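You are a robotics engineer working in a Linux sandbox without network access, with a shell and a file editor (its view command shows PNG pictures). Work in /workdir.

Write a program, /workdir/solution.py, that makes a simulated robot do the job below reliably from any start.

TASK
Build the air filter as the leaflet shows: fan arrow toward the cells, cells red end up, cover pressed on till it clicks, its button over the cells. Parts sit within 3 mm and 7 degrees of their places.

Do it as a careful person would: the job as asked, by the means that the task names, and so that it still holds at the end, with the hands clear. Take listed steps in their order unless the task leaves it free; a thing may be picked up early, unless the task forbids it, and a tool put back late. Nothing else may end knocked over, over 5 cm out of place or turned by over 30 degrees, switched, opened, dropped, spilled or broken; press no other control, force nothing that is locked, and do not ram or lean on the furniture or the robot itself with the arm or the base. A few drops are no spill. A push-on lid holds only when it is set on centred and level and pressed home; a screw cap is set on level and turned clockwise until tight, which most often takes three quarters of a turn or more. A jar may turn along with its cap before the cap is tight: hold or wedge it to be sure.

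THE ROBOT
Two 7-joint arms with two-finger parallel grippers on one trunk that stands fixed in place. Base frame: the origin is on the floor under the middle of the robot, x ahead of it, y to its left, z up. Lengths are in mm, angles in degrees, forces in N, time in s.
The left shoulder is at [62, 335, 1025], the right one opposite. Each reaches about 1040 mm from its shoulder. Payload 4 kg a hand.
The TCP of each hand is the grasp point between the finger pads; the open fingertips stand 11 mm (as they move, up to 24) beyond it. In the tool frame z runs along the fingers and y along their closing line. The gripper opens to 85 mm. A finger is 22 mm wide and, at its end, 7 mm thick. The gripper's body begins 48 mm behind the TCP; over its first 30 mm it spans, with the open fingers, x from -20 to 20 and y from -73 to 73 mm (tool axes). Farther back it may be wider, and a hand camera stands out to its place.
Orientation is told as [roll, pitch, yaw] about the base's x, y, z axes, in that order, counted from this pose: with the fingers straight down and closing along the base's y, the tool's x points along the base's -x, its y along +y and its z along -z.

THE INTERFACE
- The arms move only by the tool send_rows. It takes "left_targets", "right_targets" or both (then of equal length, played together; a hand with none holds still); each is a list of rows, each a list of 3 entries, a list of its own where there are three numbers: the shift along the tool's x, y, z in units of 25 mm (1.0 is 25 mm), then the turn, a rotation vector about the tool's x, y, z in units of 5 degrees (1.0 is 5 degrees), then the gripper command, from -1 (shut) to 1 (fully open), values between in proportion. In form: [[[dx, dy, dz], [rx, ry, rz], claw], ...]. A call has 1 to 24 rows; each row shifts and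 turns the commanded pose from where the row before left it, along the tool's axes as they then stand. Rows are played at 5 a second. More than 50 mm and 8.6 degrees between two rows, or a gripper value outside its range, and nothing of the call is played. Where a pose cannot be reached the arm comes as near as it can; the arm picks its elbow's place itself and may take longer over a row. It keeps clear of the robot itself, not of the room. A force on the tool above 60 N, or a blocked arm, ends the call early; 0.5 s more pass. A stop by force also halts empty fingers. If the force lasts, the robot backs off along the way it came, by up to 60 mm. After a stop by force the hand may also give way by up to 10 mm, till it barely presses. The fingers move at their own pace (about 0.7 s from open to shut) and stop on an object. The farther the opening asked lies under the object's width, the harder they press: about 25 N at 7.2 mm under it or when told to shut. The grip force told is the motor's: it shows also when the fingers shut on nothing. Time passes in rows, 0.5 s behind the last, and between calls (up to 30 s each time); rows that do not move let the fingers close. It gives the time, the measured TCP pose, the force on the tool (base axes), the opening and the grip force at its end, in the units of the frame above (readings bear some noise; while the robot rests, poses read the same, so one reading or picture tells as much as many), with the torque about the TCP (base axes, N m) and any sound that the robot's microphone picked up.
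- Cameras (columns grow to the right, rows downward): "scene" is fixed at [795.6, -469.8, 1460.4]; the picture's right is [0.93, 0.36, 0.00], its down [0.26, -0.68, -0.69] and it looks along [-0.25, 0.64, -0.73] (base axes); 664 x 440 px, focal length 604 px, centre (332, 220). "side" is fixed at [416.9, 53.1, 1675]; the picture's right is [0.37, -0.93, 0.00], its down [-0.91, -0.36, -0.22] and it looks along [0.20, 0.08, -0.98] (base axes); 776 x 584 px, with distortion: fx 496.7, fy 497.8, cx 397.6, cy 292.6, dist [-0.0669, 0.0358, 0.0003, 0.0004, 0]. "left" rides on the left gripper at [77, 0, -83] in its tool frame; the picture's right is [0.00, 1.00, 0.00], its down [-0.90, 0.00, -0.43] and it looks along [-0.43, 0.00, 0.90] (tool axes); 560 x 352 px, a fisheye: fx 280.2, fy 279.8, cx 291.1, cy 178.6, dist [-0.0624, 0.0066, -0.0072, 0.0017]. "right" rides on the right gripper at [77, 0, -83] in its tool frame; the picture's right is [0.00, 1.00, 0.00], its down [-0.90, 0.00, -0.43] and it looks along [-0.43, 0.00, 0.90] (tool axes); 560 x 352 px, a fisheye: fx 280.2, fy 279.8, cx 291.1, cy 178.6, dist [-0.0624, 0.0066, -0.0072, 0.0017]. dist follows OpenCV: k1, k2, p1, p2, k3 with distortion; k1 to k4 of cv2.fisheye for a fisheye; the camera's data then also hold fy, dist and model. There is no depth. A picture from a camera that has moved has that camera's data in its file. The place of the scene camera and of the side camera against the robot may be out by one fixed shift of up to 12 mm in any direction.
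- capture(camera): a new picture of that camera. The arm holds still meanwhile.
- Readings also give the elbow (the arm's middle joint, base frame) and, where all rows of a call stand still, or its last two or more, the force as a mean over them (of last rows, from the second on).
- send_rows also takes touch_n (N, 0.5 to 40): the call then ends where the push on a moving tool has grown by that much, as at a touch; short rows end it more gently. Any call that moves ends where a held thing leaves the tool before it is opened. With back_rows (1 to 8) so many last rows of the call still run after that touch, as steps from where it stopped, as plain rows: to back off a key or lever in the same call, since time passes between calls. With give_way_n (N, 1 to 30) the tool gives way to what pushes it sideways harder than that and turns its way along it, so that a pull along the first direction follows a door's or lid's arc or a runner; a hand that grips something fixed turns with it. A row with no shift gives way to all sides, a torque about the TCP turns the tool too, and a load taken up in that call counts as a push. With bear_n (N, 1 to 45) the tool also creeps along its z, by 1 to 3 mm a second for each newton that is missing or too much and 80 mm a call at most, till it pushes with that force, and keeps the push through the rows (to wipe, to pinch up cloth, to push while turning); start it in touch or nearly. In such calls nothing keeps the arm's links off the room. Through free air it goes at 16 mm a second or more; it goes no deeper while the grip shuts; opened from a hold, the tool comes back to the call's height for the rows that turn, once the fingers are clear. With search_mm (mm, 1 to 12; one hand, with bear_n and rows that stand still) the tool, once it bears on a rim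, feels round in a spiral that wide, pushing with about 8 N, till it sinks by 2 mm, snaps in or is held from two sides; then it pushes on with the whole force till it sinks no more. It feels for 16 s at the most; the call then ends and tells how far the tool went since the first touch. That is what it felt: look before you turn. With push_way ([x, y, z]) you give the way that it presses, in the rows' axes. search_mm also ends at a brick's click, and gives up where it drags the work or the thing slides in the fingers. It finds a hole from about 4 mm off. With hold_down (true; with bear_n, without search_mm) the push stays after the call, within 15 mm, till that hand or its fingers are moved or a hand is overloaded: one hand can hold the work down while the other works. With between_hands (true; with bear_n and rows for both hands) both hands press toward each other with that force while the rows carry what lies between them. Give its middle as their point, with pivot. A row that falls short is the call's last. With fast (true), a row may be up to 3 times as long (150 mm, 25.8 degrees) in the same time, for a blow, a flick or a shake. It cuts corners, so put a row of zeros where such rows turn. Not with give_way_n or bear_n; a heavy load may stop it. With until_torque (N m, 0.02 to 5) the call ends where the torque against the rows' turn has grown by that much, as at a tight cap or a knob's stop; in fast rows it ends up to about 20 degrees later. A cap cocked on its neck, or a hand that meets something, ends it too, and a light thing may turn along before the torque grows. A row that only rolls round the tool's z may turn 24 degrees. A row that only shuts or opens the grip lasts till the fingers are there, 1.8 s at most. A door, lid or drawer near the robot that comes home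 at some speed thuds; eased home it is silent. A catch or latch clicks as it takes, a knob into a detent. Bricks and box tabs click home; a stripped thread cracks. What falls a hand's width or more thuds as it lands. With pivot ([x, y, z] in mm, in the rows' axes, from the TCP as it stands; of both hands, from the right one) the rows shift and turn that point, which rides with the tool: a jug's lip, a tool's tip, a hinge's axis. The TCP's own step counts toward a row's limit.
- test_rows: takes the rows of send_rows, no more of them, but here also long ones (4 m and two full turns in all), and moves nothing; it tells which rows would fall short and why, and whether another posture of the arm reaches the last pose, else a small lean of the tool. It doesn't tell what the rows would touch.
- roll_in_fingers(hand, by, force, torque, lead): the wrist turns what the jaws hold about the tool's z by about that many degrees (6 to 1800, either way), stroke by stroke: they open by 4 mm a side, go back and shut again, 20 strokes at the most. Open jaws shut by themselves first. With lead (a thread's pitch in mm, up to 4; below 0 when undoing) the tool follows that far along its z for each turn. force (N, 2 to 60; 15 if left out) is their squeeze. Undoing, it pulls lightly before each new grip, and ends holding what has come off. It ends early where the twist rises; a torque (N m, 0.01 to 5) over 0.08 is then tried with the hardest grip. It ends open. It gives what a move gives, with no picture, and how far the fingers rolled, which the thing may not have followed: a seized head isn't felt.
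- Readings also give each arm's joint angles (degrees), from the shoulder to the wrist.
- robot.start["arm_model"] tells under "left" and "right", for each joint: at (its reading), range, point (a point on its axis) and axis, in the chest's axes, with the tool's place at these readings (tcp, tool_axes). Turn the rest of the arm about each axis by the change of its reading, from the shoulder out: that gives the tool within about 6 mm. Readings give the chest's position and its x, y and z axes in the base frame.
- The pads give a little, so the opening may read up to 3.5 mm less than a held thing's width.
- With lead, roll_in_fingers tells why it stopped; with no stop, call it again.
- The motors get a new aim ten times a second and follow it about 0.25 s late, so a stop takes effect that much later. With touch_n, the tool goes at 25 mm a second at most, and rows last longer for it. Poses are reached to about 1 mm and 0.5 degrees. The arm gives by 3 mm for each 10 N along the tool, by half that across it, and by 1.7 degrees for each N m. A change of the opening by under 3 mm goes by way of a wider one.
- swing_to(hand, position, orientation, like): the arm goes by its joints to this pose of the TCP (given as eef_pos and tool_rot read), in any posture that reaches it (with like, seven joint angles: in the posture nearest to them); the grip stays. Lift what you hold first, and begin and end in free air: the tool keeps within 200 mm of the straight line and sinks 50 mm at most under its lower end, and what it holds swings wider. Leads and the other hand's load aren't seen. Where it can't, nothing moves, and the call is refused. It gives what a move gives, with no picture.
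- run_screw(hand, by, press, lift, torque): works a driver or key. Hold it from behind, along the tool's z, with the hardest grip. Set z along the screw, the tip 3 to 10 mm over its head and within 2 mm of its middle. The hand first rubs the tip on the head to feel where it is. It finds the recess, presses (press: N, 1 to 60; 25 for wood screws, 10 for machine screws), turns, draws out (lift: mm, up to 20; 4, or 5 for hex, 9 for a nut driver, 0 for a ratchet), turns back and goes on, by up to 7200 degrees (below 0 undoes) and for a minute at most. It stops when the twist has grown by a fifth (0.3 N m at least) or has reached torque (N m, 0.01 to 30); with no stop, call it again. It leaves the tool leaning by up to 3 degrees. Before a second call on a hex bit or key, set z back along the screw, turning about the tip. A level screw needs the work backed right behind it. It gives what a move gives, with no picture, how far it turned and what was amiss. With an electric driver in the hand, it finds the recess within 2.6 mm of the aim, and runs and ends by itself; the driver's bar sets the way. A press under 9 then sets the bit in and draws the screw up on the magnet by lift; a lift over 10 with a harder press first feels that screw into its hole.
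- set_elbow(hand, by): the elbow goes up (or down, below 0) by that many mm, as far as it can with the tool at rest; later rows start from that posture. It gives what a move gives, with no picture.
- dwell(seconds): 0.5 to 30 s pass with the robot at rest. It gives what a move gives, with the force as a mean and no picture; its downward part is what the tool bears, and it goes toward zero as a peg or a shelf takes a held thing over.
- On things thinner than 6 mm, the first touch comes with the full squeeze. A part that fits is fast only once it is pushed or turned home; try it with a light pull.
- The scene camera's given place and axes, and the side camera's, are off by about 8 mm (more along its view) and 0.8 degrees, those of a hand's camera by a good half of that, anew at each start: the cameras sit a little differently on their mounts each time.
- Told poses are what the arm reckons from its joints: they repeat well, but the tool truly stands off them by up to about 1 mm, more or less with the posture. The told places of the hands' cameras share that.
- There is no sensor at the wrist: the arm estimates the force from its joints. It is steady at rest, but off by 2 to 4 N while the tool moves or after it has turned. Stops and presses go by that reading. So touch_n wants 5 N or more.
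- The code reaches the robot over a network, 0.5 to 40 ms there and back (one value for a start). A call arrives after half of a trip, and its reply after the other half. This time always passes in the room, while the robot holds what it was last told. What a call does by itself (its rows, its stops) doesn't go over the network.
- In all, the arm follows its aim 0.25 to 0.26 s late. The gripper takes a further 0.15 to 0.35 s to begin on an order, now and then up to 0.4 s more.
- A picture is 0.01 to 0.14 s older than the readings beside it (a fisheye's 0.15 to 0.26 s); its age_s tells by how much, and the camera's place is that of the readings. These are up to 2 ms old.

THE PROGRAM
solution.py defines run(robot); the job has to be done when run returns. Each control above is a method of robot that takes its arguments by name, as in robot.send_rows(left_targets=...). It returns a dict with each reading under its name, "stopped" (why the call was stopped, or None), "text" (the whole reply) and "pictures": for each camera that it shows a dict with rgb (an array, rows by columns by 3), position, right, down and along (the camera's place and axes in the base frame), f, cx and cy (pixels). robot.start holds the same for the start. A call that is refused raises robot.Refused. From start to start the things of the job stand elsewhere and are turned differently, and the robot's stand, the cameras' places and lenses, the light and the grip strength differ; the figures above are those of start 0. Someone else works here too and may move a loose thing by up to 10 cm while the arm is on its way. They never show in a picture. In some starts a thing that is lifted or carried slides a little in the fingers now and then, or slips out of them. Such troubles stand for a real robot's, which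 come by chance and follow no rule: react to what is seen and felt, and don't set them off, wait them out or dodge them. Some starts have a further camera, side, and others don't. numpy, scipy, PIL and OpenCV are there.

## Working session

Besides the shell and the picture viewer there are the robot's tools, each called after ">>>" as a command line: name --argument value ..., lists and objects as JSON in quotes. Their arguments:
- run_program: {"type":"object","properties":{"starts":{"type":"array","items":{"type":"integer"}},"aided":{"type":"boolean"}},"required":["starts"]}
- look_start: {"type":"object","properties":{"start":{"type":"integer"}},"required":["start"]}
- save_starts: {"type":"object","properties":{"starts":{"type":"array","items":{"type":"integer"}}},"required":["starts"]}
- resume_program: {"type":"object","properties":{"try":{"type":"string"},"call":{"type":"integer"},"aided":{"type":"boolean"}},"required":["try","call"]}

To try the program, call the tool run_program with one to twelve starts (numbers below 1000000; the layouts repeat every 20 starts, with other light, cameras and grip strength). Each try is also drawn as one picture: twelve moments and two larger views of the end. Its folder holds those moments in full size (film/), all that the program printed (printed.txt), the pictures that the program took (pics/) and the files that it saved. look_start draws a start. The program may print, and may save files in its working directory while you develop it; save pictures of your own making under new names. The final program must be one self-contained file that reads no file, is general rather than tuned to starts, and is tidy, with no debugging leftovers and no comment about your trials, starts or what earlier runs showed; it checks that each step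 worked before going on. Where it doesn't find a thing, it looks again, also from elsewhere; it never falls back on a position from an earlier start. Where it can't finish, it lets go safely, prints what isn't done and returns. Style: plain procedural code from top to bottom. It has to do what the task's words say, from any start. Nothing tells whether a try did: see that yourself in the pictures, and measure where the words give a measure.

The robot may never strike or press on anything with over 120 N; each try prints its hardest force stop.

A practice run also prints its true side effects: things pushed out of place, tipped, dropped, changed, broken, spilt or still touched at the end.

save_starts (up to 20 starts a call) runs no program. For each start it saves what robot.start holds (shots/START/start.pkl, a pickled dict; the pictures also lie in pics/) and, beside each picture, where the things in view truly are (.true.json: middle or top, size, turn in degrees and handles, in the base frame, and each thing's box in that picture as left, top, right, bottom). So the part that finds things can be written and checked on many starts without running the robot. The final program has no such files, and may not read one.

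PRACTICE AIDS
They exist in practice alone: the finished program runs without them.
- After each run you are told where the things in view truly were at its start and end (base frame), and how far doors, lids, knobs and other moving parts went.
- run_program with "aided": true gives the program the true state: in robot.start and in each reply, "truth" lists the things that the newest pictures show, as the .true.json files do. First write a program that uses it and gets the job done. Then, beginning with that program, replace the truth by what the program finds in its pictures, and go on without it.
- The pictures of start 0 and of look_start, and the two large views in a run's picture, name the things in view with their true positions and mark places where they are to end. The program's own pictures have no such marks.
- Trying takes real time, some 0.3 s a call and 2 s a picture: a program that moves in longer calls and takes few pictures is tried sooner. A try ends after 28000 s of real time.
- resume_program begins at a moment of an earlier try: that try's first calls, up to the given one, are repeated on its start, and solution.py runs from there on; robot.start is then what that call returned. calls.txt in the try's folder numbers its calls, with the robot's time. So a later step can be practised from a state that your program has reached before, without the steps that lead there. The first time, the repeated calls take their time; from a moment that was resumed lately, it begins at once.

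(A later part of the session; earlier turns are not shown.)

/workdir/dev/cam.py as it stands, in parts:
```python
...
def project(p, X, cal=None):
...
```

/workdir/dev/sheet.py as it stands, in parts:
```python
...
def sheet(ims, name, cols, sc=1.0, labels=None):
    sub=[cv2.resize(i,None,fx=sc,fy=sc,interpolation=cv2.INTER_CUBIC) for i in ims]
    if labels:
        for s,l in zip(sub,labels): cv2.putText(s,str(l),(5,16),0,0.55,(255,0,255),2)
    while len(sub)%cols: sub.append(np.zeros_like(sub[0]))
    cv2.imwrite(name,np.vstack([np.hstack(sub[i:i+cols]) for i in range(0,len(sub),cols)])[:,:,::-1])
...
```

>>> run_program --starts '[1,3,6,12,13,16]' --aided true

```text
start 1: the program ran to its end; ended at 385 s after 259 calls; force stops 0; side effects: none; picture: runs/005_start1/film.png
truly, at the start (base frame, mm): filter housing middle [525.0, 183.0, 743.0], turned 114.0 degrees; dust filter middle [578.0, -112.0, 750.0], turned 170.0 degrees; carbon block middle [710.0, 121.0, 750.0], turned -124.0 degrees; carbon block middle [382.0, 144.0, 750.0], turned -125.0 degrees; filter fan middle [749.0, -66.0, 750.0], turned 57.0 degrees; battery cell middle [562.0, 39.0, 748.0], turned -12.0 degrees; battery cell middle [681.0, -131.0, 748.0], turned -119.0 degrees; filter cover middle [440.0, 23.0, 745.0], turned 132.0 degrees; air filter leaflet middle [820.0, 282.0, 863.0], turned -36.0 degrees
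truly, at the end (base frame, mm): filter housing middle [524.0, 188.0, 743.0], turned 114.0 degrees; dust filter middle [547.0, 137.0, 754.0], turned 114.0 degrees; carbon block middle [529.0, 177.0, 754.0], turned 113.0 degrees; carbon block middle [538.0, 155.0, 754.0], turned 114.0 degrees; filter fan middle [520.0, 196.0, 754.0], turned 114.0 degrees; battery cell middle [512.0, 216.0, 753.0], turned 68.0 degrees; battery cell middle [512.0, 234.0, 761.0], turned 114.0 degrees; filter cover middle [527.0, 185.0, 770.0], turned 112.0 degrees
t cost 10.4 0 -6 0 0
   hover [ 683.6 -127.9  849.5] [-0.1, 2.7, -0.8] w 84.8 0.1 [20.4, 61.8, 2.0, 40.4, 2.3, 82.1, 41.4]  []
   down 0.29 [ 682.4 -129.   779.1] [-1.0, 0.5, -0.3] w 32.4 0.1 [20.3, 65.8, 1.8, 44.7, 2.5, 74.1, 40.8]  []
   grip [ 681.9 -128.   778.8] [-0.3, 0.9, -0.5] w 18.0 24.9 [20.4, 65.8, 1.8, 44.8, 2.5, 74.1, 40.7]  []
   lift [ 683.8 -128.1  849.6] [-0.5, -1.6, -1.7] w 18.0 25.0 [20.2, 62.2, 1.7, 39.6, 2.7, 82.9, 41.2]  []
   carry [526.2 183.6 854.6] [-1.0, 2.0, -0.6] w 18.0 25.5 [52.0, 62.9, 23.7, 38.8, -27.1, 79.8, -101.8]  []
   above 0.33 [504.1 232.1 811.9] [0.6, -1.4, -0.2] w 18.0 25.0 [54.7, 69.2, 23.1, 32.2, -27.6, 79.0, -107.2]  []
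   in: left 21.0 [504.  232.6 804.7] [-0.5, 0.9, 1.4] w 18.0 24.9 [54.7, 69.7, 22.9, 32.3, -27.5, 78.4, -107.1] stopped in row 8 (right hand): the force on the tool changed by as much as was asked; the commanded pose now lies on the row's line, as far along as t []
   search: left 16.3 [506.6 228.2 800. ] [1.8, 0.9, 6.5] w 18.0 24.9 [54.7, 68.8, 22.2, 35.6, -27.0, 75.6, -106.3]  ['the right tool went since the first touch: [2.0, -4.7, -4.9]']
MOVED cell [ 2.55704208 -3.41790926 15.5       ] 34
   rel [48.8 -0.9 25. ]
cover right cost 1.5 0 0 0 0
   hover [437.3  22.5 825.8] [-1.4, 1.0, -0.2] w 85.2 0.0 [55.0, 42.6, 20.1, 89.2, -17.2, 52.0, -77.0]  []
   down 0.34 [440.4  22.9 761. ] [-0.6, -1.1, 1.1] w 68.4 0.1 [53.4, 48.9, 17.8, 90.8, -19.3, 44.1, -74.7]  []
   grip [440.5  22.9 761. ] [-1.0, -1.9, 1.2] w 54.0 32.7 [53.4, 48.8, 17.8, 90.8, -19.4, 44.0, -74.7]  []
   lift [437.6  23.2 826.5] [0.5, -1.3, -0.4] w 54.0 32.3 [54.8, 42.5, 19.8, 89.0, -16.9, 52.1, -76.7]  []
   carry [461.5 160.5 843.9] [1.0, -2.5, 0.7] w 54.0 32.9 [60.5, 56.1, 24.6, 56.5, -21.3, 72.0, -104.8]  []
   above 0.61 [524.7 186.7 807.3] [0.0, -0.7, 1.1] w 54.0 32.2 [53.9, 68.4, 23.6, 34.9, -22.4, 79.8, -106.1]  []
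   in: left 10.5 [524.4 187.4 790. ] [-1.6, 1.2, 1.6] w 54.0 32.3 [54.1, 68.9, 23.2, 37.1, -22.6, 76.8, -105.6] stopped in row 13 (right hand): the force on the tool changed by as much as was asked; the commanded pose now lies on the row's line, as far along as  []
   search: left 7.2 [528.6 185.5 786.7] [-0.1, 0.0, 6.6] w 54.0 32.9 [53.3, 70.4, 23.2, 34.1, -22.4, 78.9, -108.9]  ['the right tool went since the first touch: [4.1, -2.0, -3.1]']
   press: left 7.0 [529.2 186.3 786.5] [-4.4, -5.6, 24.8] w 54.0 32.5 [53.1, 70.6, 23.0, 33.8, -22.5, 78.9, -108.8]  []
MOVED cover [ 3.  -3.   6.5] 6
   rel [-4.  -1.5 27. ]

start 3: the program ran to its end; ended at 386 s after 247 calls; force stops 0; side effects: none; picture: runs/005_start3/film.png
truly, at the start (base frame, mm): filter housing middle [656.0, 140.0, 743.0], turned 26.0 degrees; dust filter middle [622.0, 244.0, 750.0], turned 169.0 degrees; carbon block middle [494.0, 26.0, 750.0], turned -94.0 degrees; carbon block middle [644.0, -22.0, 750.0], turned 17.0 degrees; filter fan middle [681.0, 36.0, 750.0], turned -167.0 degrees; battery cell middle [518.0, 81.0, 748.0], turned -179.0 degrees; battery cell middle [647.0, -178.0, 748.0], turned 44.0 degrees; filter cover middle [437.0, 121.0, 745.0], turned -135.0 degrees
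truly, at the end (base frame, mm): filter housing middle [656.0, 139.0, 743.0], turned 25.0 degrees; dust filter middle [605.0, 115.0, 754.0], turned -155.0 degrees; carbon block middle [623.0, 124.0, 754.0], turned 25.0 degrees; carbon block middle [645.0, 134.0, 754.0], turned 24.0 degrees; filter fan middle [664.0, 143.0, 754.0], turned 24.0 degrees; battery cell middle [684.0, 152.0, 752.0], turned 4.0 degrees; battery cell middle [705.0, 162.0, 752.0], turned 105.0 degrees; filter cover middle [656.0, 139.0, 764.0], turned 25.0 degrees
 114.2]  []
   carry [656.4 140.2 852.8] [-0.3, -2.5, -1.3] w 17.9 19.3 [26.8, 53.4, 21.5, 60.1, -18.3, 69.5, -32.1]  []
   above 0.35 [683.3 153.8 810.4] [-0.8, -3.0, -0.4] w 17.9 19.2 [23.8, 59.2, 20.6, 55.4, -18.9, 68.2, -30.7]  []
   in: left -0.5 [683.4 153.5 782.2] [-1.9, 0.8, 6.0] w 17.9 19.3 [23.7, 61.2, 20.0, 56.4, -19.3, 65.2, -30.4]  []
   rel [30.9 -0.1  9. ]
cell left cost 14.9 280 12 0 180
   hover [ 644.5 -176.   849.5] [0.1, -0.4, -1.7] w 85.3 0.0 [42.7, 70.0, 8.4, 22.9, -7.1, 75.5, -3.7]  []
   down 0.34 [ 642.8 -175.4  780.1] [0.0, -0.2, 1.5] w 32.0 0.0 [43.2, 71.9, 8.0, 31.4, -6.9, 64.8, -3.4]  []
   grip [ 642.8 -175.4  779.9] [0.4, -0.5, 1.7] w 17.7 18.2 [43.2, 72.0, 8.0, 31.4, -6.9, 64.8, -3.4]  []
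   lift [ 644.8 -175.5  849.8] [0.2, 0.0, 2.0] w 17.7 18.6 [42.7, 69.4, 8.0, 24.3, -6.6, 74.4, -3.7]  []
   carry [651.9 138.3 854.5] [1.1, -1.2, 1.3] w 17.7 18.7 [35.5, 48.0, 25.9, 74.1, -13.5, 52.9, -36.7]  []
   above 0.34 [699.7 160.9 812.9] [0.2, -0.4, 1.8] w 17.7 18.9 [29.7, 55.4, 24.2, 66.2, -14.7, 52.6, -34.0]  []
   in: left -0.7 [701.  161.2 783.8] [-0.4, -1.0, 5.6] w 17.7 18.7 [29.5, 57.7, 23.6, 67.1, -15.2, 49.4, -34.0]  []
   rel [53.7 -0.8  9. ]
cover left cost 0.0 0 0 0 180
   hover [437.8 119.7 829.4] [0.3, 1.2, -0.5] w 84.8 0.0 [14.7, 35.1, -21.1, 106.0, 18.3, 42.3, 88.8]  []
   down 0.32 [436.7 121.1 761. ] [1.1, -0.4, -1.1] w 68.1 0.1 [17.4, 42.5, -17.2, 108.9, 22.7, 32.0, 85.0]  []
   grip [436.6 121.2 761.1] [0.8, -0.1, -0.2] w 54.1 21.5 [17.4, 42.5, -17.1, 108.9, 22.7, 32.1, 85.0]  []
   lift [438.  119.8 829. ] [0.0, 1.6, 0.1] w 54.1 21.8 [15.0, 35.0, -20.7, 106.0, 18.0, 42.2, 89.1]  []
   carry [630.3 199.8 848.6] [0.6, -0.9, -0.9] w 54.1 21.6 [23.5, 48.2, 21.3, 72.0, -17.7, 62.9, -25.7]  []
   above 0.32 [657.2 141.1 807.6] [0.2, -1.2, -0.6] w 54.1 21.3 [26.4, 56.4, 20.3, 62.3, -18.7, 64.2, -31.4]  []
   in: left 7.8 [657.1 140.8 787.3] [1.1, -0.4, 1.0] w 54.1 21.9 [26.2, 57.9, 19.8, 63.1, -19.0, 62.0, -31.1] stopped in row 13 (left hand): the force on the tool changed by as much as was asked; the commanded pose now lies on the row's line, as far along as t ['heard: snap']
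   search: left 7.4 [656.2 139.  786.9] [-3.0, 2.5, 9.3] w 54.1 21.5 [26.2, 57.5, 19.0, 64.0, -18.2, 60.8, -31.6]  ['the left tool went since the first touch: [-1.0, -1.8, -0.5]']
   press: left 2.2 [657.5 139.4 781.7] [-3.7, 2.3, 21.9] w 54.1 22.7 [26.0, 58.0, 18.8, 63.9, -18.4, 60.3, -31.6]  []
MOVED housing [-1. -2.  0.] 0
   rel [ 0. -0. 21.]

start 6: the program ran to its end; ended at 360 s after 256 calls; force stops 0; side effects: none; picture: runs/005_start6/film.png
truly, at the start (base frame, mm): filter housing middle [655.0, -34.0, 743.0], turned -143.0 degrees; dust filter middle [416.0, -89.0, 750.0], turned -167.0 degrees; carbon block middle [665.0, 160.0, 750.0], turned -11.0 degrees; carbon block middle [618.0, 73.0, 750.0], turned 146.0 degrees; filter fan middle [588.0, 9.0, 750.0], turned -32.0 degrees; battery cell middle [478.0, -79.0, 748.0], turned -121.0 degrees; battery cell middle [629.0, -228.0, 748.0], turned 40.0 degrees; filter cover middle [483.0, 131.0, 745.0], turned 98.0 degrees; air filter leaflet middle [809.0, 262.0, 863.0], turned -48.0 degrees; yellow cloth middle [775.0, -317.0, 747.0], its own corners [[727.0, -315.0, 731.0], [801.0, -371.0, 731.0], [856.0, -329.0, 731.0], [749.0, -194.0, 731.0]], 27% lying open
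truly, at the end (base frame, mm): filter housing middle [655.0, -37.0, 743.0], turned -142.0 degrees; dust filter middle [699.0, -3.0, 754.0], turned -142.0 degrees; carbon block middle [665.0, -29.0, 754.0], turned 38.0 degrees; carbon block middle [684.0, -15.0, 754.0], turned -142.0 degrees; filter fan middle [648.0, -42.0, 754.0], turned -142.0 degrees; battery cell middle [631.0, -56.0, 752.0], turned -141.0 degrees; battery cell middle [615.0, -152.0, 739.0], turned 36.0 degrees; filter cover middle [655.0, -37.0, 764.0], turned -142.0 degrees
]  []
   grip [478.7 -78.5 778.5] [1.8, -1.2, 0.7] w 17.9 26.6 [55.0, 53.8, 21.0, 75.2, -20.8, 54.7, -88.8]  []
   lift [478.1 -79.3 848.4] [0.9, 0.3, -0.5] w 17.9 26.5 [55.6, 48.4, 22.5, 72.0, -18.8, 63.1, -90.5]  []
   carry [654.9 -35.9 852.7] [-0.5, 0.5, -0.3] w 17.9 26.5 [35.3, 66.6, 17.3, 29.4, -15.8, 85.3, -65.3]  []
   above 0.61 [630.8 -54.5 811. ] [1.4, 1.4, -0.3] w 17.9 26.3 [38.7, 66.0, 16.9, 38.6, -15.7, 76.9, -66.4]  []
   in: left -0.1 [631.9 -54.4 782.6] [-1.5, 0.2, 5.8] w 17.9 25.9 [38.7, 67.8, 16.6, 40.1, -15.9, 73.6, -66.2]  []
   rel [30.  -0.6  9. ]
cell right cost 2.0 40 0 0 0
   hover [ 630.1 -228.   849.4] [0.3, -0.8, -0.1] w 84.7 0.0 [19.1, 46.9, 17.5, 73.9, -14.5, 61.0, -99.7]  []
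   down 0.28 [ 629.2 -228.   778.1] [0.6, 1.7, -0.4] w 32.3 0.1 [18.7, 52.5, 16.3, 77.1, -16.3, 52.5, -98.3]  []
   grip [ 629.2 -227.9  778.3] [-0.1, 1.8, 0.0] w 17.9 27.1 [18.7, 52.5, 16.3, 77.1, -16.3, 52.5, -98.3]  []
   lift [ 630.6 -227.5  849.5] [-0.8, 0.9, -0.3] w 17.9 26.8 [19.3, 47.0, 17.9, 73.6, -14.8, 61.4, -99.6]  []
   carry [ 641.  -138.5  851. ] [-0.2, 2.3, -0.7] w 9.1 0.0 [19.4, 50.7, 2.8, 63.9, -2.4, 65.5, -52.3] stopped in row 11 (right hand): the held thing left the tool; the commanded pose is now the measured one []
   above 0.21 [613.  -68.2 811. ] [-2.5, 2.0, -0.1] w 9.1 0.1 [19.3, 54.4, -13.1, 65.7, 12.7, 61.1, 4.4]  []
   in: left -2.6 [613.1 -68.1 780.1] [2.2, -2.3, 0.9] w 9.1 0.2 [19.5, 56.8, -12.7, 66.8, 13.0, 57.7, 4.1]  []
MOVED cell [17.76456994 14.63005819 -0.5       ] 0
   rel [30.  -0.6  9. ]
cover right cost 0.0 0 0 0 0
   hover [484.7 131.5 830.1] [1.7, -2.7, 1.7] w 85.1 0.3 [54.3, 54.8, 16.3, 60.4, -14.4, 66.9, -121.2]  []
   down 1.14 [482.  131.5 761.5] [-0.6, -0.6, -1.1] w 68.0 0.1 [54.4, 59.7, 15.5, 63.6, -15.6, 58.9, -120.4]  []
   grip [482.3 131.6 760.6] [-1.2, -0.2, -0.5] w 54.0 28.3 [54.4, 59.7, 15.5, 63.6, -15.6, 58.9, -120.3]  []
   lift [485.4 130.9 830.1] [0.0, 0.9, -2.0] w 54.0 28.0 [54.3, 54.8, 16.5, 60.4, -14.5, 66.9, -121.0]  []
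   carry [616.9  14.3 850.3] [-0.1, 1.3, 0.0] w 54.0 28.3 [27.6, 58.0, -11.2, 49.4, 10.0, 73.4, 1.1]  []
   above 0.34 [655.2 -36.  808. ] [-0.9, 0.0, 0.1] w 54.0 28.1 [22.4, 61.9, -10.9, 48.7, 10.3, 70.0, 6.5]  []
   in: left -0.8 [654.8 -35.9 778.7] [-3.2, -0.1, 4.7] w 54.0 28.4 [22.3, 63.6, -10.6, 50.7, 10.5, 66.1, 6.3]  ['heard: snap']
   press: left -0.8 [655.3 -35.5 778.7] [-9.5, -3.6, 25.4] w 54.0 29.0 [22.4, 63.8, -10.6, 50.3, 10.4, 66.3, 6.3]  []
   rel [ 0.  0. 21.]

start 12: the program ran to its end; ended at 364 s after 238 calls; force stops 0; side effects: none; picture: runs/005_start12/film.png
truly, at the start (base frame, mm): filter housing middle [556.0, 63.0, 743.0], turned -63.0 degrees; dust filter middle [507.0, 242.0, 750.0], turned -177.0 degrees; carbon block middle [701.0, 20.0, 750.0], turned -76.0 degrees; carbon block middle [657.0, -97.0, 750.0], turned 115.0 degrees; filter fan middle [724.0, 128.0, 750.0], turned 37.0 degrees; battery cell middle [486.0, -1.0, 748.0], turned 147.0 degrees; battery cell middle [794.0, -157.0, 748.0], turned 145.0 degrees; filter cover middle [667.0, 255.0, 745.0], turned -16.0 degrees; yellow cloth middle [846.0, -246.0, 747.0], its own corners [[797.0, -245.0, 731.0], [872.0, -301.0, 731.0], [927.0, -258.0, 731.0], [819.0, -123.0, 731.0]], 27% lying open
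truly, at the end (base frame, mm): filter housing middle [552.0, 62.0, 743.0], turned -64.0 degrees; dust filter middle [527.0, 111.0, 754.0], turned 116.0 degrees; carbon block middle [546.0, 72.0, 754.0], turned 116.0 degrees; carbon block middle [536.0, 94.0, 754.0], turned -64.0 degrees; filter fan middle [723.0, 126.0, 750.0], turned 37.0 degrees; battery cell middle [565.0, 34.0, 752.0], turned -123.0 degrees; battery cell middle [576.0, 14.0, 752.0], turned -106.0 degrees; filter cover middle [552.0, 62.0, 764.0], turned -64.0 degrees
-0.5 [565.8  35.9 782.2] [-2.2, -0.4, 1.6] w 18.1 31.6 [23.3, 53.6, -13.2, 74.0, 13.1, 53.9, 23.7] stopped in row 16 (left hand): the force on the tool changed by as much as was asked; the commanded pose now lies on the row's line, as far along as t []
   rel [30.4  0.2  9. ]
cell right cost 14.1 40 12 0 0
   hover [ 790.1 -157.   848.3] [0.1, 3.0, -1.9] w 85.3 0.1 [11.6, 64.7, -8.8, 35.7, 10.4, 68.6, -12.3]  []
   down 0.23 [ 788.8 -157.5  780.1] [0.0, -0.6, 0.2] w 31.9 0.1 [11.4, 67.8, -8.2, 41.5, 10.6, 59.3, -13.1]  []
   grip [ 789.6 -157.4  779.9] [-0.3, -0.9, 0.0] w 18.1 30.3 [11.4, 68.0, -8.2, 41.1, 10.6, 59.6, -13.1]  []
   lift [ 789.5 -156.8  848.5] [0.5, -0.8, 0.1] w 18.1 30.5 [11.6, 64.2, -8.3, 36.8, 9.9, 67.6, -12.3]  []
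   carry [554.3  57.2 853.7] [0.5, -3.0, 1.8] w 18.1 30.6 [16.2, 57.8, -38.5, 60.8, 21.6, 67.0, 70.0]  []
   above 0.29 [579.   10.4 812.6] [0.6, -2.6, 1.6] w 18.1 30.6 [10.7, 60.8, -38.9, 63.5, 23.7, 63.3, 73.9]  []
   in: left -0.2 [578.7  10.5 784.3] [0.6, 0.4, 2.0] w 18.1 30.7 [10.9, 62.8, -38.1, 64.6, 24.4, 60.3, 73.9] stopped in row 16 (right hand): the force on the tool changed by as much as was asked; the commanded pose now lies on the row's line, as far along as  []
   rel [53.2  0.9  9. ]
cover left cost 2.0 0 0 0 180
   hover [666.8 252.6 831.5] [-1.0, 0.0, 0.9] w 84.8 0.0 [6.4, 52.0, -1.8, 65.1, 1.7, 62.8, 8.1]  []
   down 0.25 [667.2 254.9 762. ] [-0.8, -1.5, 0.0] w 68.0 0.1 [6.2, 57.3, -1.6, 67.7, 1.8, 54.8, 8.1]  []
   grip [667.  255.  761.2] [-1.0, -1.1, 1.3] w 54.0 29.8 [6.2, 57.5, -1.7, 67.7, 1.8, 54.8, 8.2]  []
   lift [667.  252.7 831.2] [0.2, 1.1, -0.6] w 54.0 29.3 [6.3, 52.0, -1.8, 65.1, 1.7, 62.8, 8.0]  []
   carry [492.   31.5 850.5] [0.3, -0.1, 0.6] w 54.0 30.5 [26.2, 41.2, -13.9, 85.8, 11.1, 54.3, 20.2]  []
   above 0.08 [552.   62.1 808.3] [-0.8, -0.8, 1.5] w 54.0 29.8 [21.2, 48.5, -13.2, 79.6, 12.1, 53.2, 26.2]  []
   in: left 6.2 [552.7  62.  785.7] [1.3, 1.1, -0.6] w 54.0 30.2 [21.6, 50.7, -12.6, 79.8, 12.7, 51.2, 25.8] stopped in row 15 (left hand): the force on the tool changed by as much as was asked; the commanded pose now lies on the row's line, as far along as t ['heard: snap']
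   search: left 5.9 [551.7  61.  785.4] [-4.6, -3.4, 8.4] w 54.0 29.7 [21.1, 50.5, -13.1, 80.5, 12.7, 50.2, 26.4]  ['the left tool went since the first touch: [-0.9, -1.2, -0.1]']
   press: left 5.9 [552.5  61.  785.4] [-9.6, 0.2, 23.7] w 54.0 29.8 [21.1, 50.6, -13.1, 80.2, 12.7, 50.4, 26.4]  []
   rel [ 0.  0. 21.]

start 13: the program ran to its end; ended at 238 s after 183 calls; force stops 0; side effects: none; picture: runs/005_start13/film.png
truly, at the start (base frame, mm): filter housing middle [702.0, -25.0, 743.0], turned -129.0 degrees; dust filter middle [545.0, 84.0, 750.0], turned -86.0 degrees; carbon block middle [723.0, 318.0, 750.0], turned -16.0 degrees; carbon block middle [529.0, 151.0, 750.0], turned -116.0 degrees; filter fan middle [737.0, -114.0, 750.0], turned 165.0 degrees; battery cell middle [636.0, 99.0, 748.0], turned -18.0 degrees; battery cell middle [790.0, 50.0, 748.0], turned -2.0 degrees; filter cover middle [733.0, 191.0, 745.0], turned 119.0 degrees
truly, at the end (base frame, mm): filter housing middle [702.0, -26.0, 743.0], turned -129.0 degrees; dust filter middle [738.0, 17.0, 754.0], turned -129.0 degrees; carbon block middle [723.0, 318.0, 750.0], turned -16.0 degrees; carbon block middle [725.0, 2.0, 754.0], turned -129.0 degrees; filter fan middle [697.0, -33.0, 754.0], turned -129.0 degrees; battery cell middle [684.0, -50.0, 752.0], turned -9.0 degrees; battery cell middle [669.0, -67.0, 752.0], turned 31.0 degrees; filter cover middle [733.0, 191.0, 745.0], turned 119.0 degrees
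 []
   grip [ 734.4 -113.2  779.7] [-0.6, -0.8, -1.4] w 40.1 36.4 [19.3, 66.5, -0.3, 43.1, 4.5, 65.6, -36.1]  []
   lift [ 734.7 -112.4  849. ] [-2.3, -0.3, -0.9] w 40.1 35.8 [19.4, 62.8, -0.3, 38.4, 4.2, 74.0, -35.5]  []
   carry [700.9 -26.9 852.3] [-1.7, -1.0, 0.1] w 40.1 36.1 [20.0, 62.8, -14.1, 39.1, 10.3, 73.4, 22.5]  []
   above 0.95 [696.1 -34.5 811.9] [0.0, 1.3, -1.1] w 40.1 36.0 [19.0, 63.5, -13.9, 45.3, 10.5, 66.7, 22.4]  []
   in: left 0.4 [695.5 -34.7 783.7] [-1.6, -1.6, 3.8] w 40.1 36.3 [19.0, 65.2, -13.6, 46.9, 10.7, 63.4, 22.3] stopped in row 16 (right hand): the force on the tool changed by as much as was asked; the commanded pose now lies on the row's line, as far along as  []
   rel [ 8.6  0.5 11. ]
cell right cost 6.0 240 6 0 0
   hover [634.4  98.2 848. ] [-0.6, -0.4, 1.7] w 85.2 0.1 [33.5, 63.8, -10.2, 37.1, 9.1, 73.7, 2.3]  []
   down 0.19 [634.3  97.5 779.2] [-0.7, 1.0, 1.5] w 31.9 0.0 [33.3, 67.5, -9.8, 41.7, 9.4, 65.5, 1.9]  []
   grip [634.3  97.5 779.4] [-0.7, 0.7, 1.3] w 18.0 25.7 [33.3, 67.5, -9.8, 41.7, 9.3, 65.5, 1.9]  []
   lift [634.3  98.  847.9] [-0.2, -2.2, 0.5] w 18.0 26.1 [33.6, 63.9, -10.0, 37.0, 8.8, 73.8, 2.4]  []
   carry [700.6 -27.5 853.4] [-1.0, -1.1, -0.2] w 18.0 26.1 [20.5, 62.6, -12.7, 39.1, 9.5, 73.6, 22.8]  []
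   above 0.54 [681.7 -50.5 812. ] [-1.1, -2.0, 1.9] w 18.0 25.5 [18.2, 60.2, -12.7, 52.6, 9.8, 62.7, 22.8]  []
   in: left -0.2 [681.9 -51.2 783.5] [-1.7, -2.4, 4.4] w 18.0 25.7 [18.1, 62.2, -12.5, 53.8, 10.0, 59.6, 22.8]  []
   rel [30.   1.1  9. ]
cell right cost 24.5 200 24 0 0
   hover [780.9  48.3 849.9] [-2.3, 1.0, -2.6] w 85.2 0.1 [29.1, 65.5, -1.1, 36.8, 7.2, 54.2, -14.1]  []
   down 0.09 [780.6  47.1 781. ] [-0.8, 1.5, -0.9] w 32.4 0.1 [29.2, 69.6, -0.6, 40.6, 7.4, 46.5, -15.0]  []
   grip [780.6  47.2 780.9] [-1.1, 1.5, -0.8] w 17.5 28.9 [29.2, 69.6, -0.6, 40.6, 7.4, 46.5, -15.0]  []
   lift [781.3  47.7 848.8] [-0.8, 2.8, 0.3] w 17.5 28.7 [29.1, 65.6, -1.0, 36.7, 7.0, 54.2, -14.0]  []
   carry [696.4 -32.8 853.5] [0.7, 0.6, -0.6] w 17.5 28.8 [9.3, 51.9, -21.3, 70.2, 7.5, 39.1, 26.5]  []
   above 0.26 [662.5 -74.7 812.7] [0.0, 1.7, -0.3] w 17.5 28.6 [4.4, 50.5, -22.1, 83.3, 7.7, 28.4, 29.1]  []
   in: left -0.4 [662.7 -74.  784.7] [-0.6, -1.8, 1.7] w 17.5 28.5 [4.9, 53.1, -21.4, 84.0, 8.2, 25.1, 29.2] stopped in row 16 (right hand): the force on the tool changed by as much as was asked; the commanded pose now lies on the row's line, as far along as  []
   rel [52.6  0.2  9. ]
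NO PLAN cover

start 16: the program ran to its end; ended at 353 s after 249 calls; force stops 0; side effects: none; picture: runs/005_start16/film.png
truly, at the start (base frame, mm): filter housing middle [673.0, -80.0, 743.0], turned -171.0 degrees; dust filter middle [359.0, 150.0, 750.0], turned 36.0 degrees; carbon block middle [556.0, 61.0, 750.0], turned -30.0 degrees; carbon block middle [695.0, 117.0, 750.0], turned 148.0 degrees; filter fan middle [554.0, -48.0, 750.0], turned 73.0 degrees; battery cell middle [402.0, 104.0, 748.0], turned -146.0 degrees; battery cell middle [576.0, -133.0, 748.0], turned -66.0 degrees; filter cover middle [520.0, 145.0, 745.0], turned -144.0 degrees; air filter leaflet middle [816.0, 287.0, 863.0], turned -48.0 degrees; yellow cloth middle [811.0, -281.0, 747.0], its own corners [[762.0, -280.0, 731.0], [836.0, -336.0, 731.0], [891.0, -294.0, 731.0], [784.0, -158.0, 731.0]], 27% lying open
truly, at the end (base frame, mm): filter housing middle [676.0, -80.0, 743.0], turned -172.0 degrees; dust filter middle [732.0, -72.0, 754.0], turned 8.0 degrees; carbon block middle [712.0, -75.0, 754.0], turned -172.0 degrees; carbon block middle [689.0, -78.0, 754.0], turned -172.0 degrees; filter fan middle [667.0, -81.0, 754.0], turned -172.0 degrees; battery cell middle [646.0, -84.0, 752.0], turned -172.0 degrees; battery cell middle [624.0, -87.0, 752.0], turned -172.0 degrees; filter cover middle [676.0, -80.0, 764.0], turned -172.0 degrees
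7, 45.1, 26.6, 77.7, -25.6]  []
   above 0.18 [646.1 -84.3 810.4] [1.0, 0.0, -0.9] w 17.9 29.1 [11.1, 60.1, -28.8, 58.1, 26.8, 67.5, -29.3]  []
   in: left -0.7 [646.6 -84.2 782. ] [0.3, 0.8, 2.9] w 17.9 29.5 [10.7, 62.4, -29.3, 59.2, 28.7, 64.7, -30.4] stopped in row 16 (right hand): the force on the tool changed by as much as was asked; the commanded pose now lies on the row's line, as far along as  []
   rel [30.3 -0.2  9. ]
cell right cost 0.0 0 0 0 0
   hover [ 575.6 -133.5  847.6] [1.1, 0.7, 3.1] w 85.1 0.0 [-5.8, 55.6, -54.3, 78.9, 46.0, 68.4, 61.0]  []
   down 0.31 [ 575.8 -133.3  778.6] [0.0, -1.6, 0.5] w 31.5 0.1 [-4.4, 60.6, -50.0, 81.8, 49.7, 60.9, 58.3]  []
   grip [ 575.8 -133.3  778.7] [-0.2, -1.6, 0.6] w 17.9 23.7 [-4.4, 60.5, -50.0, 81.8, 49.7, 60.9, 58.3]  []
   lift [ 575.5 -133.1  847.7] [0.4, -1.0, -0.1] w 17.9 24.4 [-5.6, 55.5, -54.0, 78.8, 45.7, 68.5, 61.1]  []
   carry [675.4 -79.9 852.3] [-0.7, -1.7, -1.8] w 17.9 24.0 [12.4, 62.1, -30.7, 45.3, 27.7, 77.8, -25.9]  []
   above 0.31 [623.8 -87.6 810.3] [-1.0, -1.9, -1.6] w 17.9 24.6 [10.0, 57.6, -29.8, 64.6, 27.6, 64.4, -31.8]  []
   in: left -0.2 [623.2 -87.1 782.5] [1.1, 1.5, 0.9] w 17.9 24.4 [9.8, 59.9, -30.1, 65.7, 29.4, 61.6, -33.1] stopped in row 16 (right hand): the force on the tool changed by as much as was asked; the commanded pose now lies on the row's line, as far along as  []
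   rel [52.5 -0.3  9. ]
cover right cost 0.0 0 0 0 0
   hover [519.7 144.  830.7] [1.2, 0.9, 0.8] w 85.1 0.1 [34.6, 63.3, -33.8, 48.2, 30.9, 75.2, -23.9]  []
   down 0.31 [520.1 144.7 761.8] [1.2, 1.0, -0.4] w 68.4 0.0 [34.1, 68.2, -33.6, 51.1, 33.6, 68.2, -25.7]  []
   grip [520.1 144.7 761.8] [0.7, 0.3, 1.1] w 54.0 33.3 [34.1, 68.2, -33.6, 51.2, 33.6, 68.2, -25.8]  []
   lift [520.5 144.3 830.3] [-1.0, 0.4, 1.0] w 54.0 33.2 [34.5, 63.5, -34.1, 48.0, 31.3, 75.3, -24.0]  []
   carry [ 686.5 -144.8  848.4] [0.7, -0.6, 0.1] w 54.0 33.5 [5.7, 60.5, -30.7, 49.9, 27.4, 75.2, -21.5]  []
   above 0.66 [676.2 -79.4 807.6] [-0.4, -0.5, 0.0] w 54.0 33.9 [11.9, 64.8, -30.5, 48.0, 28.7, 72.7, -27.1]  []
   in: left 0.4 [676.7 -80.  779.9] [0.0, 0.1, 0.7] w 54.0 33.1 [11.9, 66.6, -29.6, 49.1, 28.9, 69.8, -27.4] stopped in row 16 (right hand): the force on the tool changed by as much as was asked; the commanded pose now lies on the row's line, as far along as  ['heard: snap']
   press: left 0.1 [677.1 -79.8 779.6] [-8.3, -3.8, 24.6] w 54.0 33.7 [12.0, 66.6, -29.4, 49.4, 28.9, 69.3, -27.5]  []
   rel [-0.  0. 21.]
```

```bash
cd /workdir; for s in 1 3 6 12 13 16; do echo "== $s"; grep -E "MOVED|NO PLAN|cost|left the tool|heard|in: left|search|rel " runs/005_start$s/printed.txt | sed -E 's/\[[-0-9., ]{40,}\]//; s/stopped in row ([0-9]+) \((left|right) hand\): the force.*far along as[^[]*/STOP\1 /; s/\[[-0-9. e+]+\] //' | cut -c1-150 | awk '/cost|NO PLAN/{printf "\n"}{printf "%s | ",$0}' | sed -E 's/ +/ /g; s/\[\]//g'; echo; done
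```

```text
== 1

dust filter right cost 0.0 0 0 0 0 | in: left -0.2 [-0.4, 0.4, 3.4] w 40.0 32.5 STOP16  | rel [-55.5 0.6 11. ] | 
carbon block right cost 2.2 0 0 0 0 | in: left 16.6 [0.9, 0.3, 0.0] w 40.0 26.8 STOP10  | search: left 0.2 [0.8, 1.0, 0.0] w 40.0 26.6 stopped in row 2 (right hand): it sank and bears again, or is held from two sides; the commanded pose | rel [-36.2 -0.3 11. ] | 
carbon block left cost 2.2 0 0 0 0 | in: left 0.0 [0.6, 0.4, 2.2] w 40.0 32.6 [16.4, 43.7, -2.9, 95.6, 3.0, 40.8, 45.4] STOP16  | rel [-13. 0.3 11. ] | 
fan right cost 20.2 0 12 6 180 | in: left 0.5 [3.2, -0.2, -0.7] w 40.0 26.1 STOP16  | rel [ 8.9 0.4 11. ] | 
cell left cost 2.0 40 0 0 0 | in: left -0.8 [-1.7, -0.9, 6.2] w 18.0 24.1  | rel [30.9 0.5 9. ] | 
cell right cost 10.4 0 -6 0 0 | in: left 21.0 [-0.5, 0.9, 1.4] w 18.0 24.9 STOP8  | search: left 16.3 [1.8, 0.9, 6.5] w 18.0 24.9 ['the right tool went since the first touch: [2.0, -4.7, -4.9]'] | MOVED cell 34 | rel [48.8 -0.9 25. ] | 
cover right cost 1.5 0 0 0 0 | in: left 10.5 [-1.6, 1.2, 1.6] w 54.0 32.3 STOP13  | search: left 7.2 [-0.1, 0.0, 6.6] w 54.0 32.9 ['the right tool went since the first touch: [4.1, -2.0, -3.1]'] | MOVED cover 6 | rel [-4. -1.5 27. ] | 
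== 3

dust filter left cost 2.0 180 0 0 180 | in: left 4.1 [2.2, -0.2, 1.1] w 40.0 26.2 STOP15  | search: left 4.2 [-1.3, -2.2, 7.7] w 40.0 25.2 ['the left tool went since the first touch: [-0.4, -1.2, -0.1]'] | rel [-56.8 -1.1 11. ] | 
carbon block left cost 0.0 0 0 0 180 | in: left 3.2 [0.8, -0.2, 1.4] w 40.0 20.8 STOP16  | search: left 2.6 [-1.6, 1.7, 7.5] w 40.0 20.5 ['the left tool went since the first touch: [0.8, 0.4, -0.2]'] | rel [-36.2 0.4 11. ] | 
carbon block left cost 0.2 0 0 0 180 | in: left 4.7 [-0.6, 0.0, 0.3] w 40.0 25.6 STOP15  | search: left 4.5 [-1.2, 5.0, 9.5] w 40.0 25.3 ['the left tool went since the first touch: [0.8, 1.1, -0.1]'] | rel [-12.1 0.1 11. ] | 
fan left cost 4.7 0 0 3 0 | in: left 0.1 [1.0, -0.3, 2.5] w 40.0 21.2 STOP16  | rel [ 8.9 0.2 11. ] | 
cell left cost 0.0 20 0 0 180 | in: left -0.5 [-1.9, 0.8, 6.0] w 17.9 19.3  | rel [30.9 -0.1 9. ] | 
cell left cost 14.9 280 12 0 180 | in: left -0.7 [-0.4, -1.0, 5.6] w 17.7 18.7  | rel [53.7 -0.8 9. ] | 
cover left cost 0.0 0 0 0 180 | in: left 7.8 [1.1, -0.4, 1.0] w 54.1 21.9 STOP13 ['heard: snap'] | search: left 7.4 [-3.0, 2.5, 9.3] w 54.1 21.5 ['the left tool went since the first touch: [-1.0, -1.8, -0.5]'] | MOVED housing 0 | rel [ 0. -0. 21.] | 
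== 6

dust filter right cost 6.3 0 6 0 0 | in: left 18.6 [0.0, 1.2, 0.9] w 39.9 34.4 [23.5, 66.5, -10.9, 39.8, 9.5, 68.4, 6.7] STOP8  | search: left -0.9 [6.5, -0.8, 8.1] w 39.9 34.3 [23.5, 67.0, -10.1, 42.4, 9.2, 64.5, 6.0] ['the right tool went since the first touch: [0.5, -0.8, | rel [-57.2 0.5 11. ] | 
carbon block right cost 2.8 0 0 0 0 | in: left 0.8 [0.2, 0.0, 1.2] w 39.9 28.1 [24.7, 71.6, -9.1, 31.1, 8.7, 78.4, 8.1] STOP16  | rel [-36.4 0.5 11. ] | 
carbon block left cost 4.4 180 0 0 0 | in: left -0.3 [-1.7, 2.1, 3.9] w 39.9 34.5  | rel [-13.6 0.5 11. ] | 
fan left cost 4.4 0 0 3 180 | in: left 0.6 [-1.2, 0.0, 0.2] w 39.9 27.5 STOP16  | rel [ 8.6 -0.4 11. ] | 
cell left cost 0.7 0 0 0 0 | in: left -0.1 [-1.5, 0.2, 5.8] w 17.9 25.9  | rel [30. -0.6 9. ] | 
cell right cost 2.0 40 0 0 0 | carry [-0.2, 2.3, -0.7] w 9.1 0.0 stopped in row 11 (right hand): the held thing left the tool; the commanded pose is now the measured one  | in: left -2.6 [2.2, -2.3, 0.9] w 9.1 0.2  | MOVED cell 0 | rel [30. -0.6 9. ] | 
cover right cost 0.0 0 0 0 0 | in: left -0.8 [-3.2, -0.1, 4.7] w 54.0 28.4 ['heard: snap'] | rel [ 0. 0. 21.] | 
== 12

dust filter left cost 2.0 180 0 0 180 | in: left 0.6 [-1.5, -0.2, 2.2] w 39.9 34.9 STOP16  | rel [-56.4 -0.5 11. ] | 
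carbon block right cost 2.0 0 0 0 0 | in: left 0.1 [0.5, 0.2, 2.2] w 39.9 34.6 STOP16  | rel [-36.7 0.7 11. ] | 
carbon block left cost 8.8 180 -6 0 180 | in: left 18.2 [-2.2, 0.4, 1.1] w 39.9 34.9 STOP9  | search: left 0.2 [-4.2, -0.3, 2.5] w 39.9 35.1 stopped in row 2 (left hand): it sank and bears again, or is held from two sides; the commanded pos | MOVED housing 0 | rel [-12.5 -0.4 11. ] | 
fan left cost 4.5 0 0 3 180 | lift [-0.7, 0.2, -0.8] w 30.9 0.1 stopped in row 7 (left hand): the held thing left the tool; the commanded pose is now the measured one  | in: left -3.6 [-0.2, 0.5, -0.9] w 30.9 0.0  | MOVED fan 0 | rel [ 8.4 0. 11. ] | 
cell left cost 0.0 60 0 0 180 | in: left -0.5 [-2.2, -0.4, 1.6] w 18.1 31.6 STOP16  | rel [30.4 0.2 9. ] | 
cell right cost 14.1 40 12 0 0 | in: left -0.2 [0.6, 0.4, 2.0] w 18.1 30.7 STOP16  | rel [53.2 0.9 9. ] | 
cover left cost 2.0 0 0 0 180 | in: left 6.2 [1.3, 1.1, -0.6] w 54.0 30.2 STOP15 ['heard: snap'] | search: left 5.9 [-4.6, -3.4, 8.4] w 54.0 29.7 ['the left tool went since the first touch: [-0.9, -1.2, -0.1]'] | rel [ 0. 0. 21.] | 
== 13

dust filter right cost 13.9 0 12 0 0 | in: left 0.4 [-0.2, -1.4, 0.1] w 40.1 36.3 STOP16  | rel [-56.8 0.3 11. ] | 
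carbon block right cost 12.0 0 12 0 0 | in: left 0.4 [2.7, -1.7, 0.8] w 40.1 36.1 STOP16  | rel [-36.2 0.3 11. ] | 
NO PLAN carbon block | 
fan right cost 6.0 0 6 0 0 | in: left 0.4 [-1.6, -1.6, 3.8] w 40.1 36.3 STOP16  | rel [ 8.6 0.5 11. ] | 
cell right cost 6.0 240 6 0 0 | in: left -0.2 [-1.7, -2.4, 4.4] w 18.0 25.7  | rel [30. 1.1 9. ] | 
cell right cost 24.5 200 24 0 0 | in: left -0.4 [-0.6, -1.8, 1.7] w 17.5 28.5 [4.9, 53.1, -21.4, 84.0, 8.2, 25.1, 29.2] STOP16  | rel [52.6 0.2 9. ] | 
NO PLAN cover | 
== 16

dust filter right cost 6.1 180 6 0 0 | in: left 19.5 [-0.1, -0.8, 1.2] w 39.9 33.6 STOP7  | search: left -0.2 [1.0, 1.7, 2.1] w 39.9 33.9 stopped in row 2 (right hand): it sank and bears again, or is held from two sides; the commanded pos | rel [-56.7 -1.1 11. ] | 
carbon block right cost 2.0 0 0 0 0 | in: left 16.8 [0.0, -0.6, 0.8] w 39.9 27.4 STOP9  | search: left 0.5 [0.8, -1.4, 3.3] w 39.9 27.1 stopped in row 2 (right hand): it sank and bears again, or is held from two sides; the commanded pos | rel [-37.3 0.2 11. ] | 
carbon block left cost 15.8 0 12 0 0 | in: left -0.4 [-1.4, -0.3, 5.1] w 39.9 33.7  | rel [-13.2 -0.2 11. ] | 
fan right cost 6.4 0 0 3 0 | in: left 16.3 [-1.4, -0.6, -0.1] w 39.9 27.1 STOP9  | search: left -0.2 [-0.8, -1.9, -0.7] w 39.9 27.0 stopped in row 2 (right hand): it sank and bears again, or is held from two sides; the commanded | rel [ 9.1 -0.3 11. ] | 
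cell right cost 0.2 0 0 0 0 | in: left -0.7 [0.3, 0.8, 2.9] w 17.9 29.5 STOP16  | rel [30.3 -0.2 9. ] | 
cell right cost 0.0 0 0 0 0 | in: left -0.2 [1.1, 1.5, 0.9] w 17.9 24.4 STOP16  | rel [52.5 -0.3 9. ] | 
cover right cost 0.0 0 0 0 0 | in: left 0.4 [0.0, 0.1, 0.7] w 54.0 33.1 STOP16 ['heard: snap'] | rel [-0. 0. 21.] | 
```

```bash
cd /workdir; cat > dev/t1.py <<'EOF'
import sys; sys.path.insert(0,'dev')
from cam import *; from sheet import sheet
ims=[];lab=[]
for s in (3,6,12,16):
    L=pickle.load(open(f'runs/005_start{s}/log.pkl','rb'))
    c=[t['centre'] for p in L[:12] for t in p['truth'] if t['name']=='dust filter'][0]
    n=0
    for i,p in enumerate(L):
        if p['tag'] in('survey','hover dust filter','near dust filter'):
            u,v=project(p,c)
            if 30<u<530 and 15<v<300 and (n<6 or p['tag']!='survey'):
                n+=1; w=40 if p['tag']=='survey' else 80
                ims.append(cv2.resize(cv2.getRectSubPix(p['rgb'],(2*w,2*w),(u,v)),(230,230),interpolation=cv2.INTER_CUBIC)); lab.append(f"{s}:{i} {p['tag'][:6]}")
    while len(ims)%8: ims.append(ims[0]*0); lab.append('')
sheet(ims,'v/a.png',8,1,lab)
ims=[];lab=[]
for s,k in ((3,'dust filter'),(3,'carbon block'),(12,'cover'),(3,'cover')):
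    L=pickle.load(open(f'runs/005_start{s}/log.pkl','rb'))
    for t in ('grip','lift','over','above'):
        p=[p for p in L if p['tag']==t+' '+k][0]
        ims.append(p['rgb'][60:352,90:500] if k=='cover' else cv2.resize(p['rgb'][150:296,190:395],(410,292),interpolation=cv2.INTER_CUBIC)); lab.append(f'{s} {t}')
sheet(ims,'v/b.png',4,1,lab)
EOF
python3 dev/t1.py
```

```text
(no output)
```

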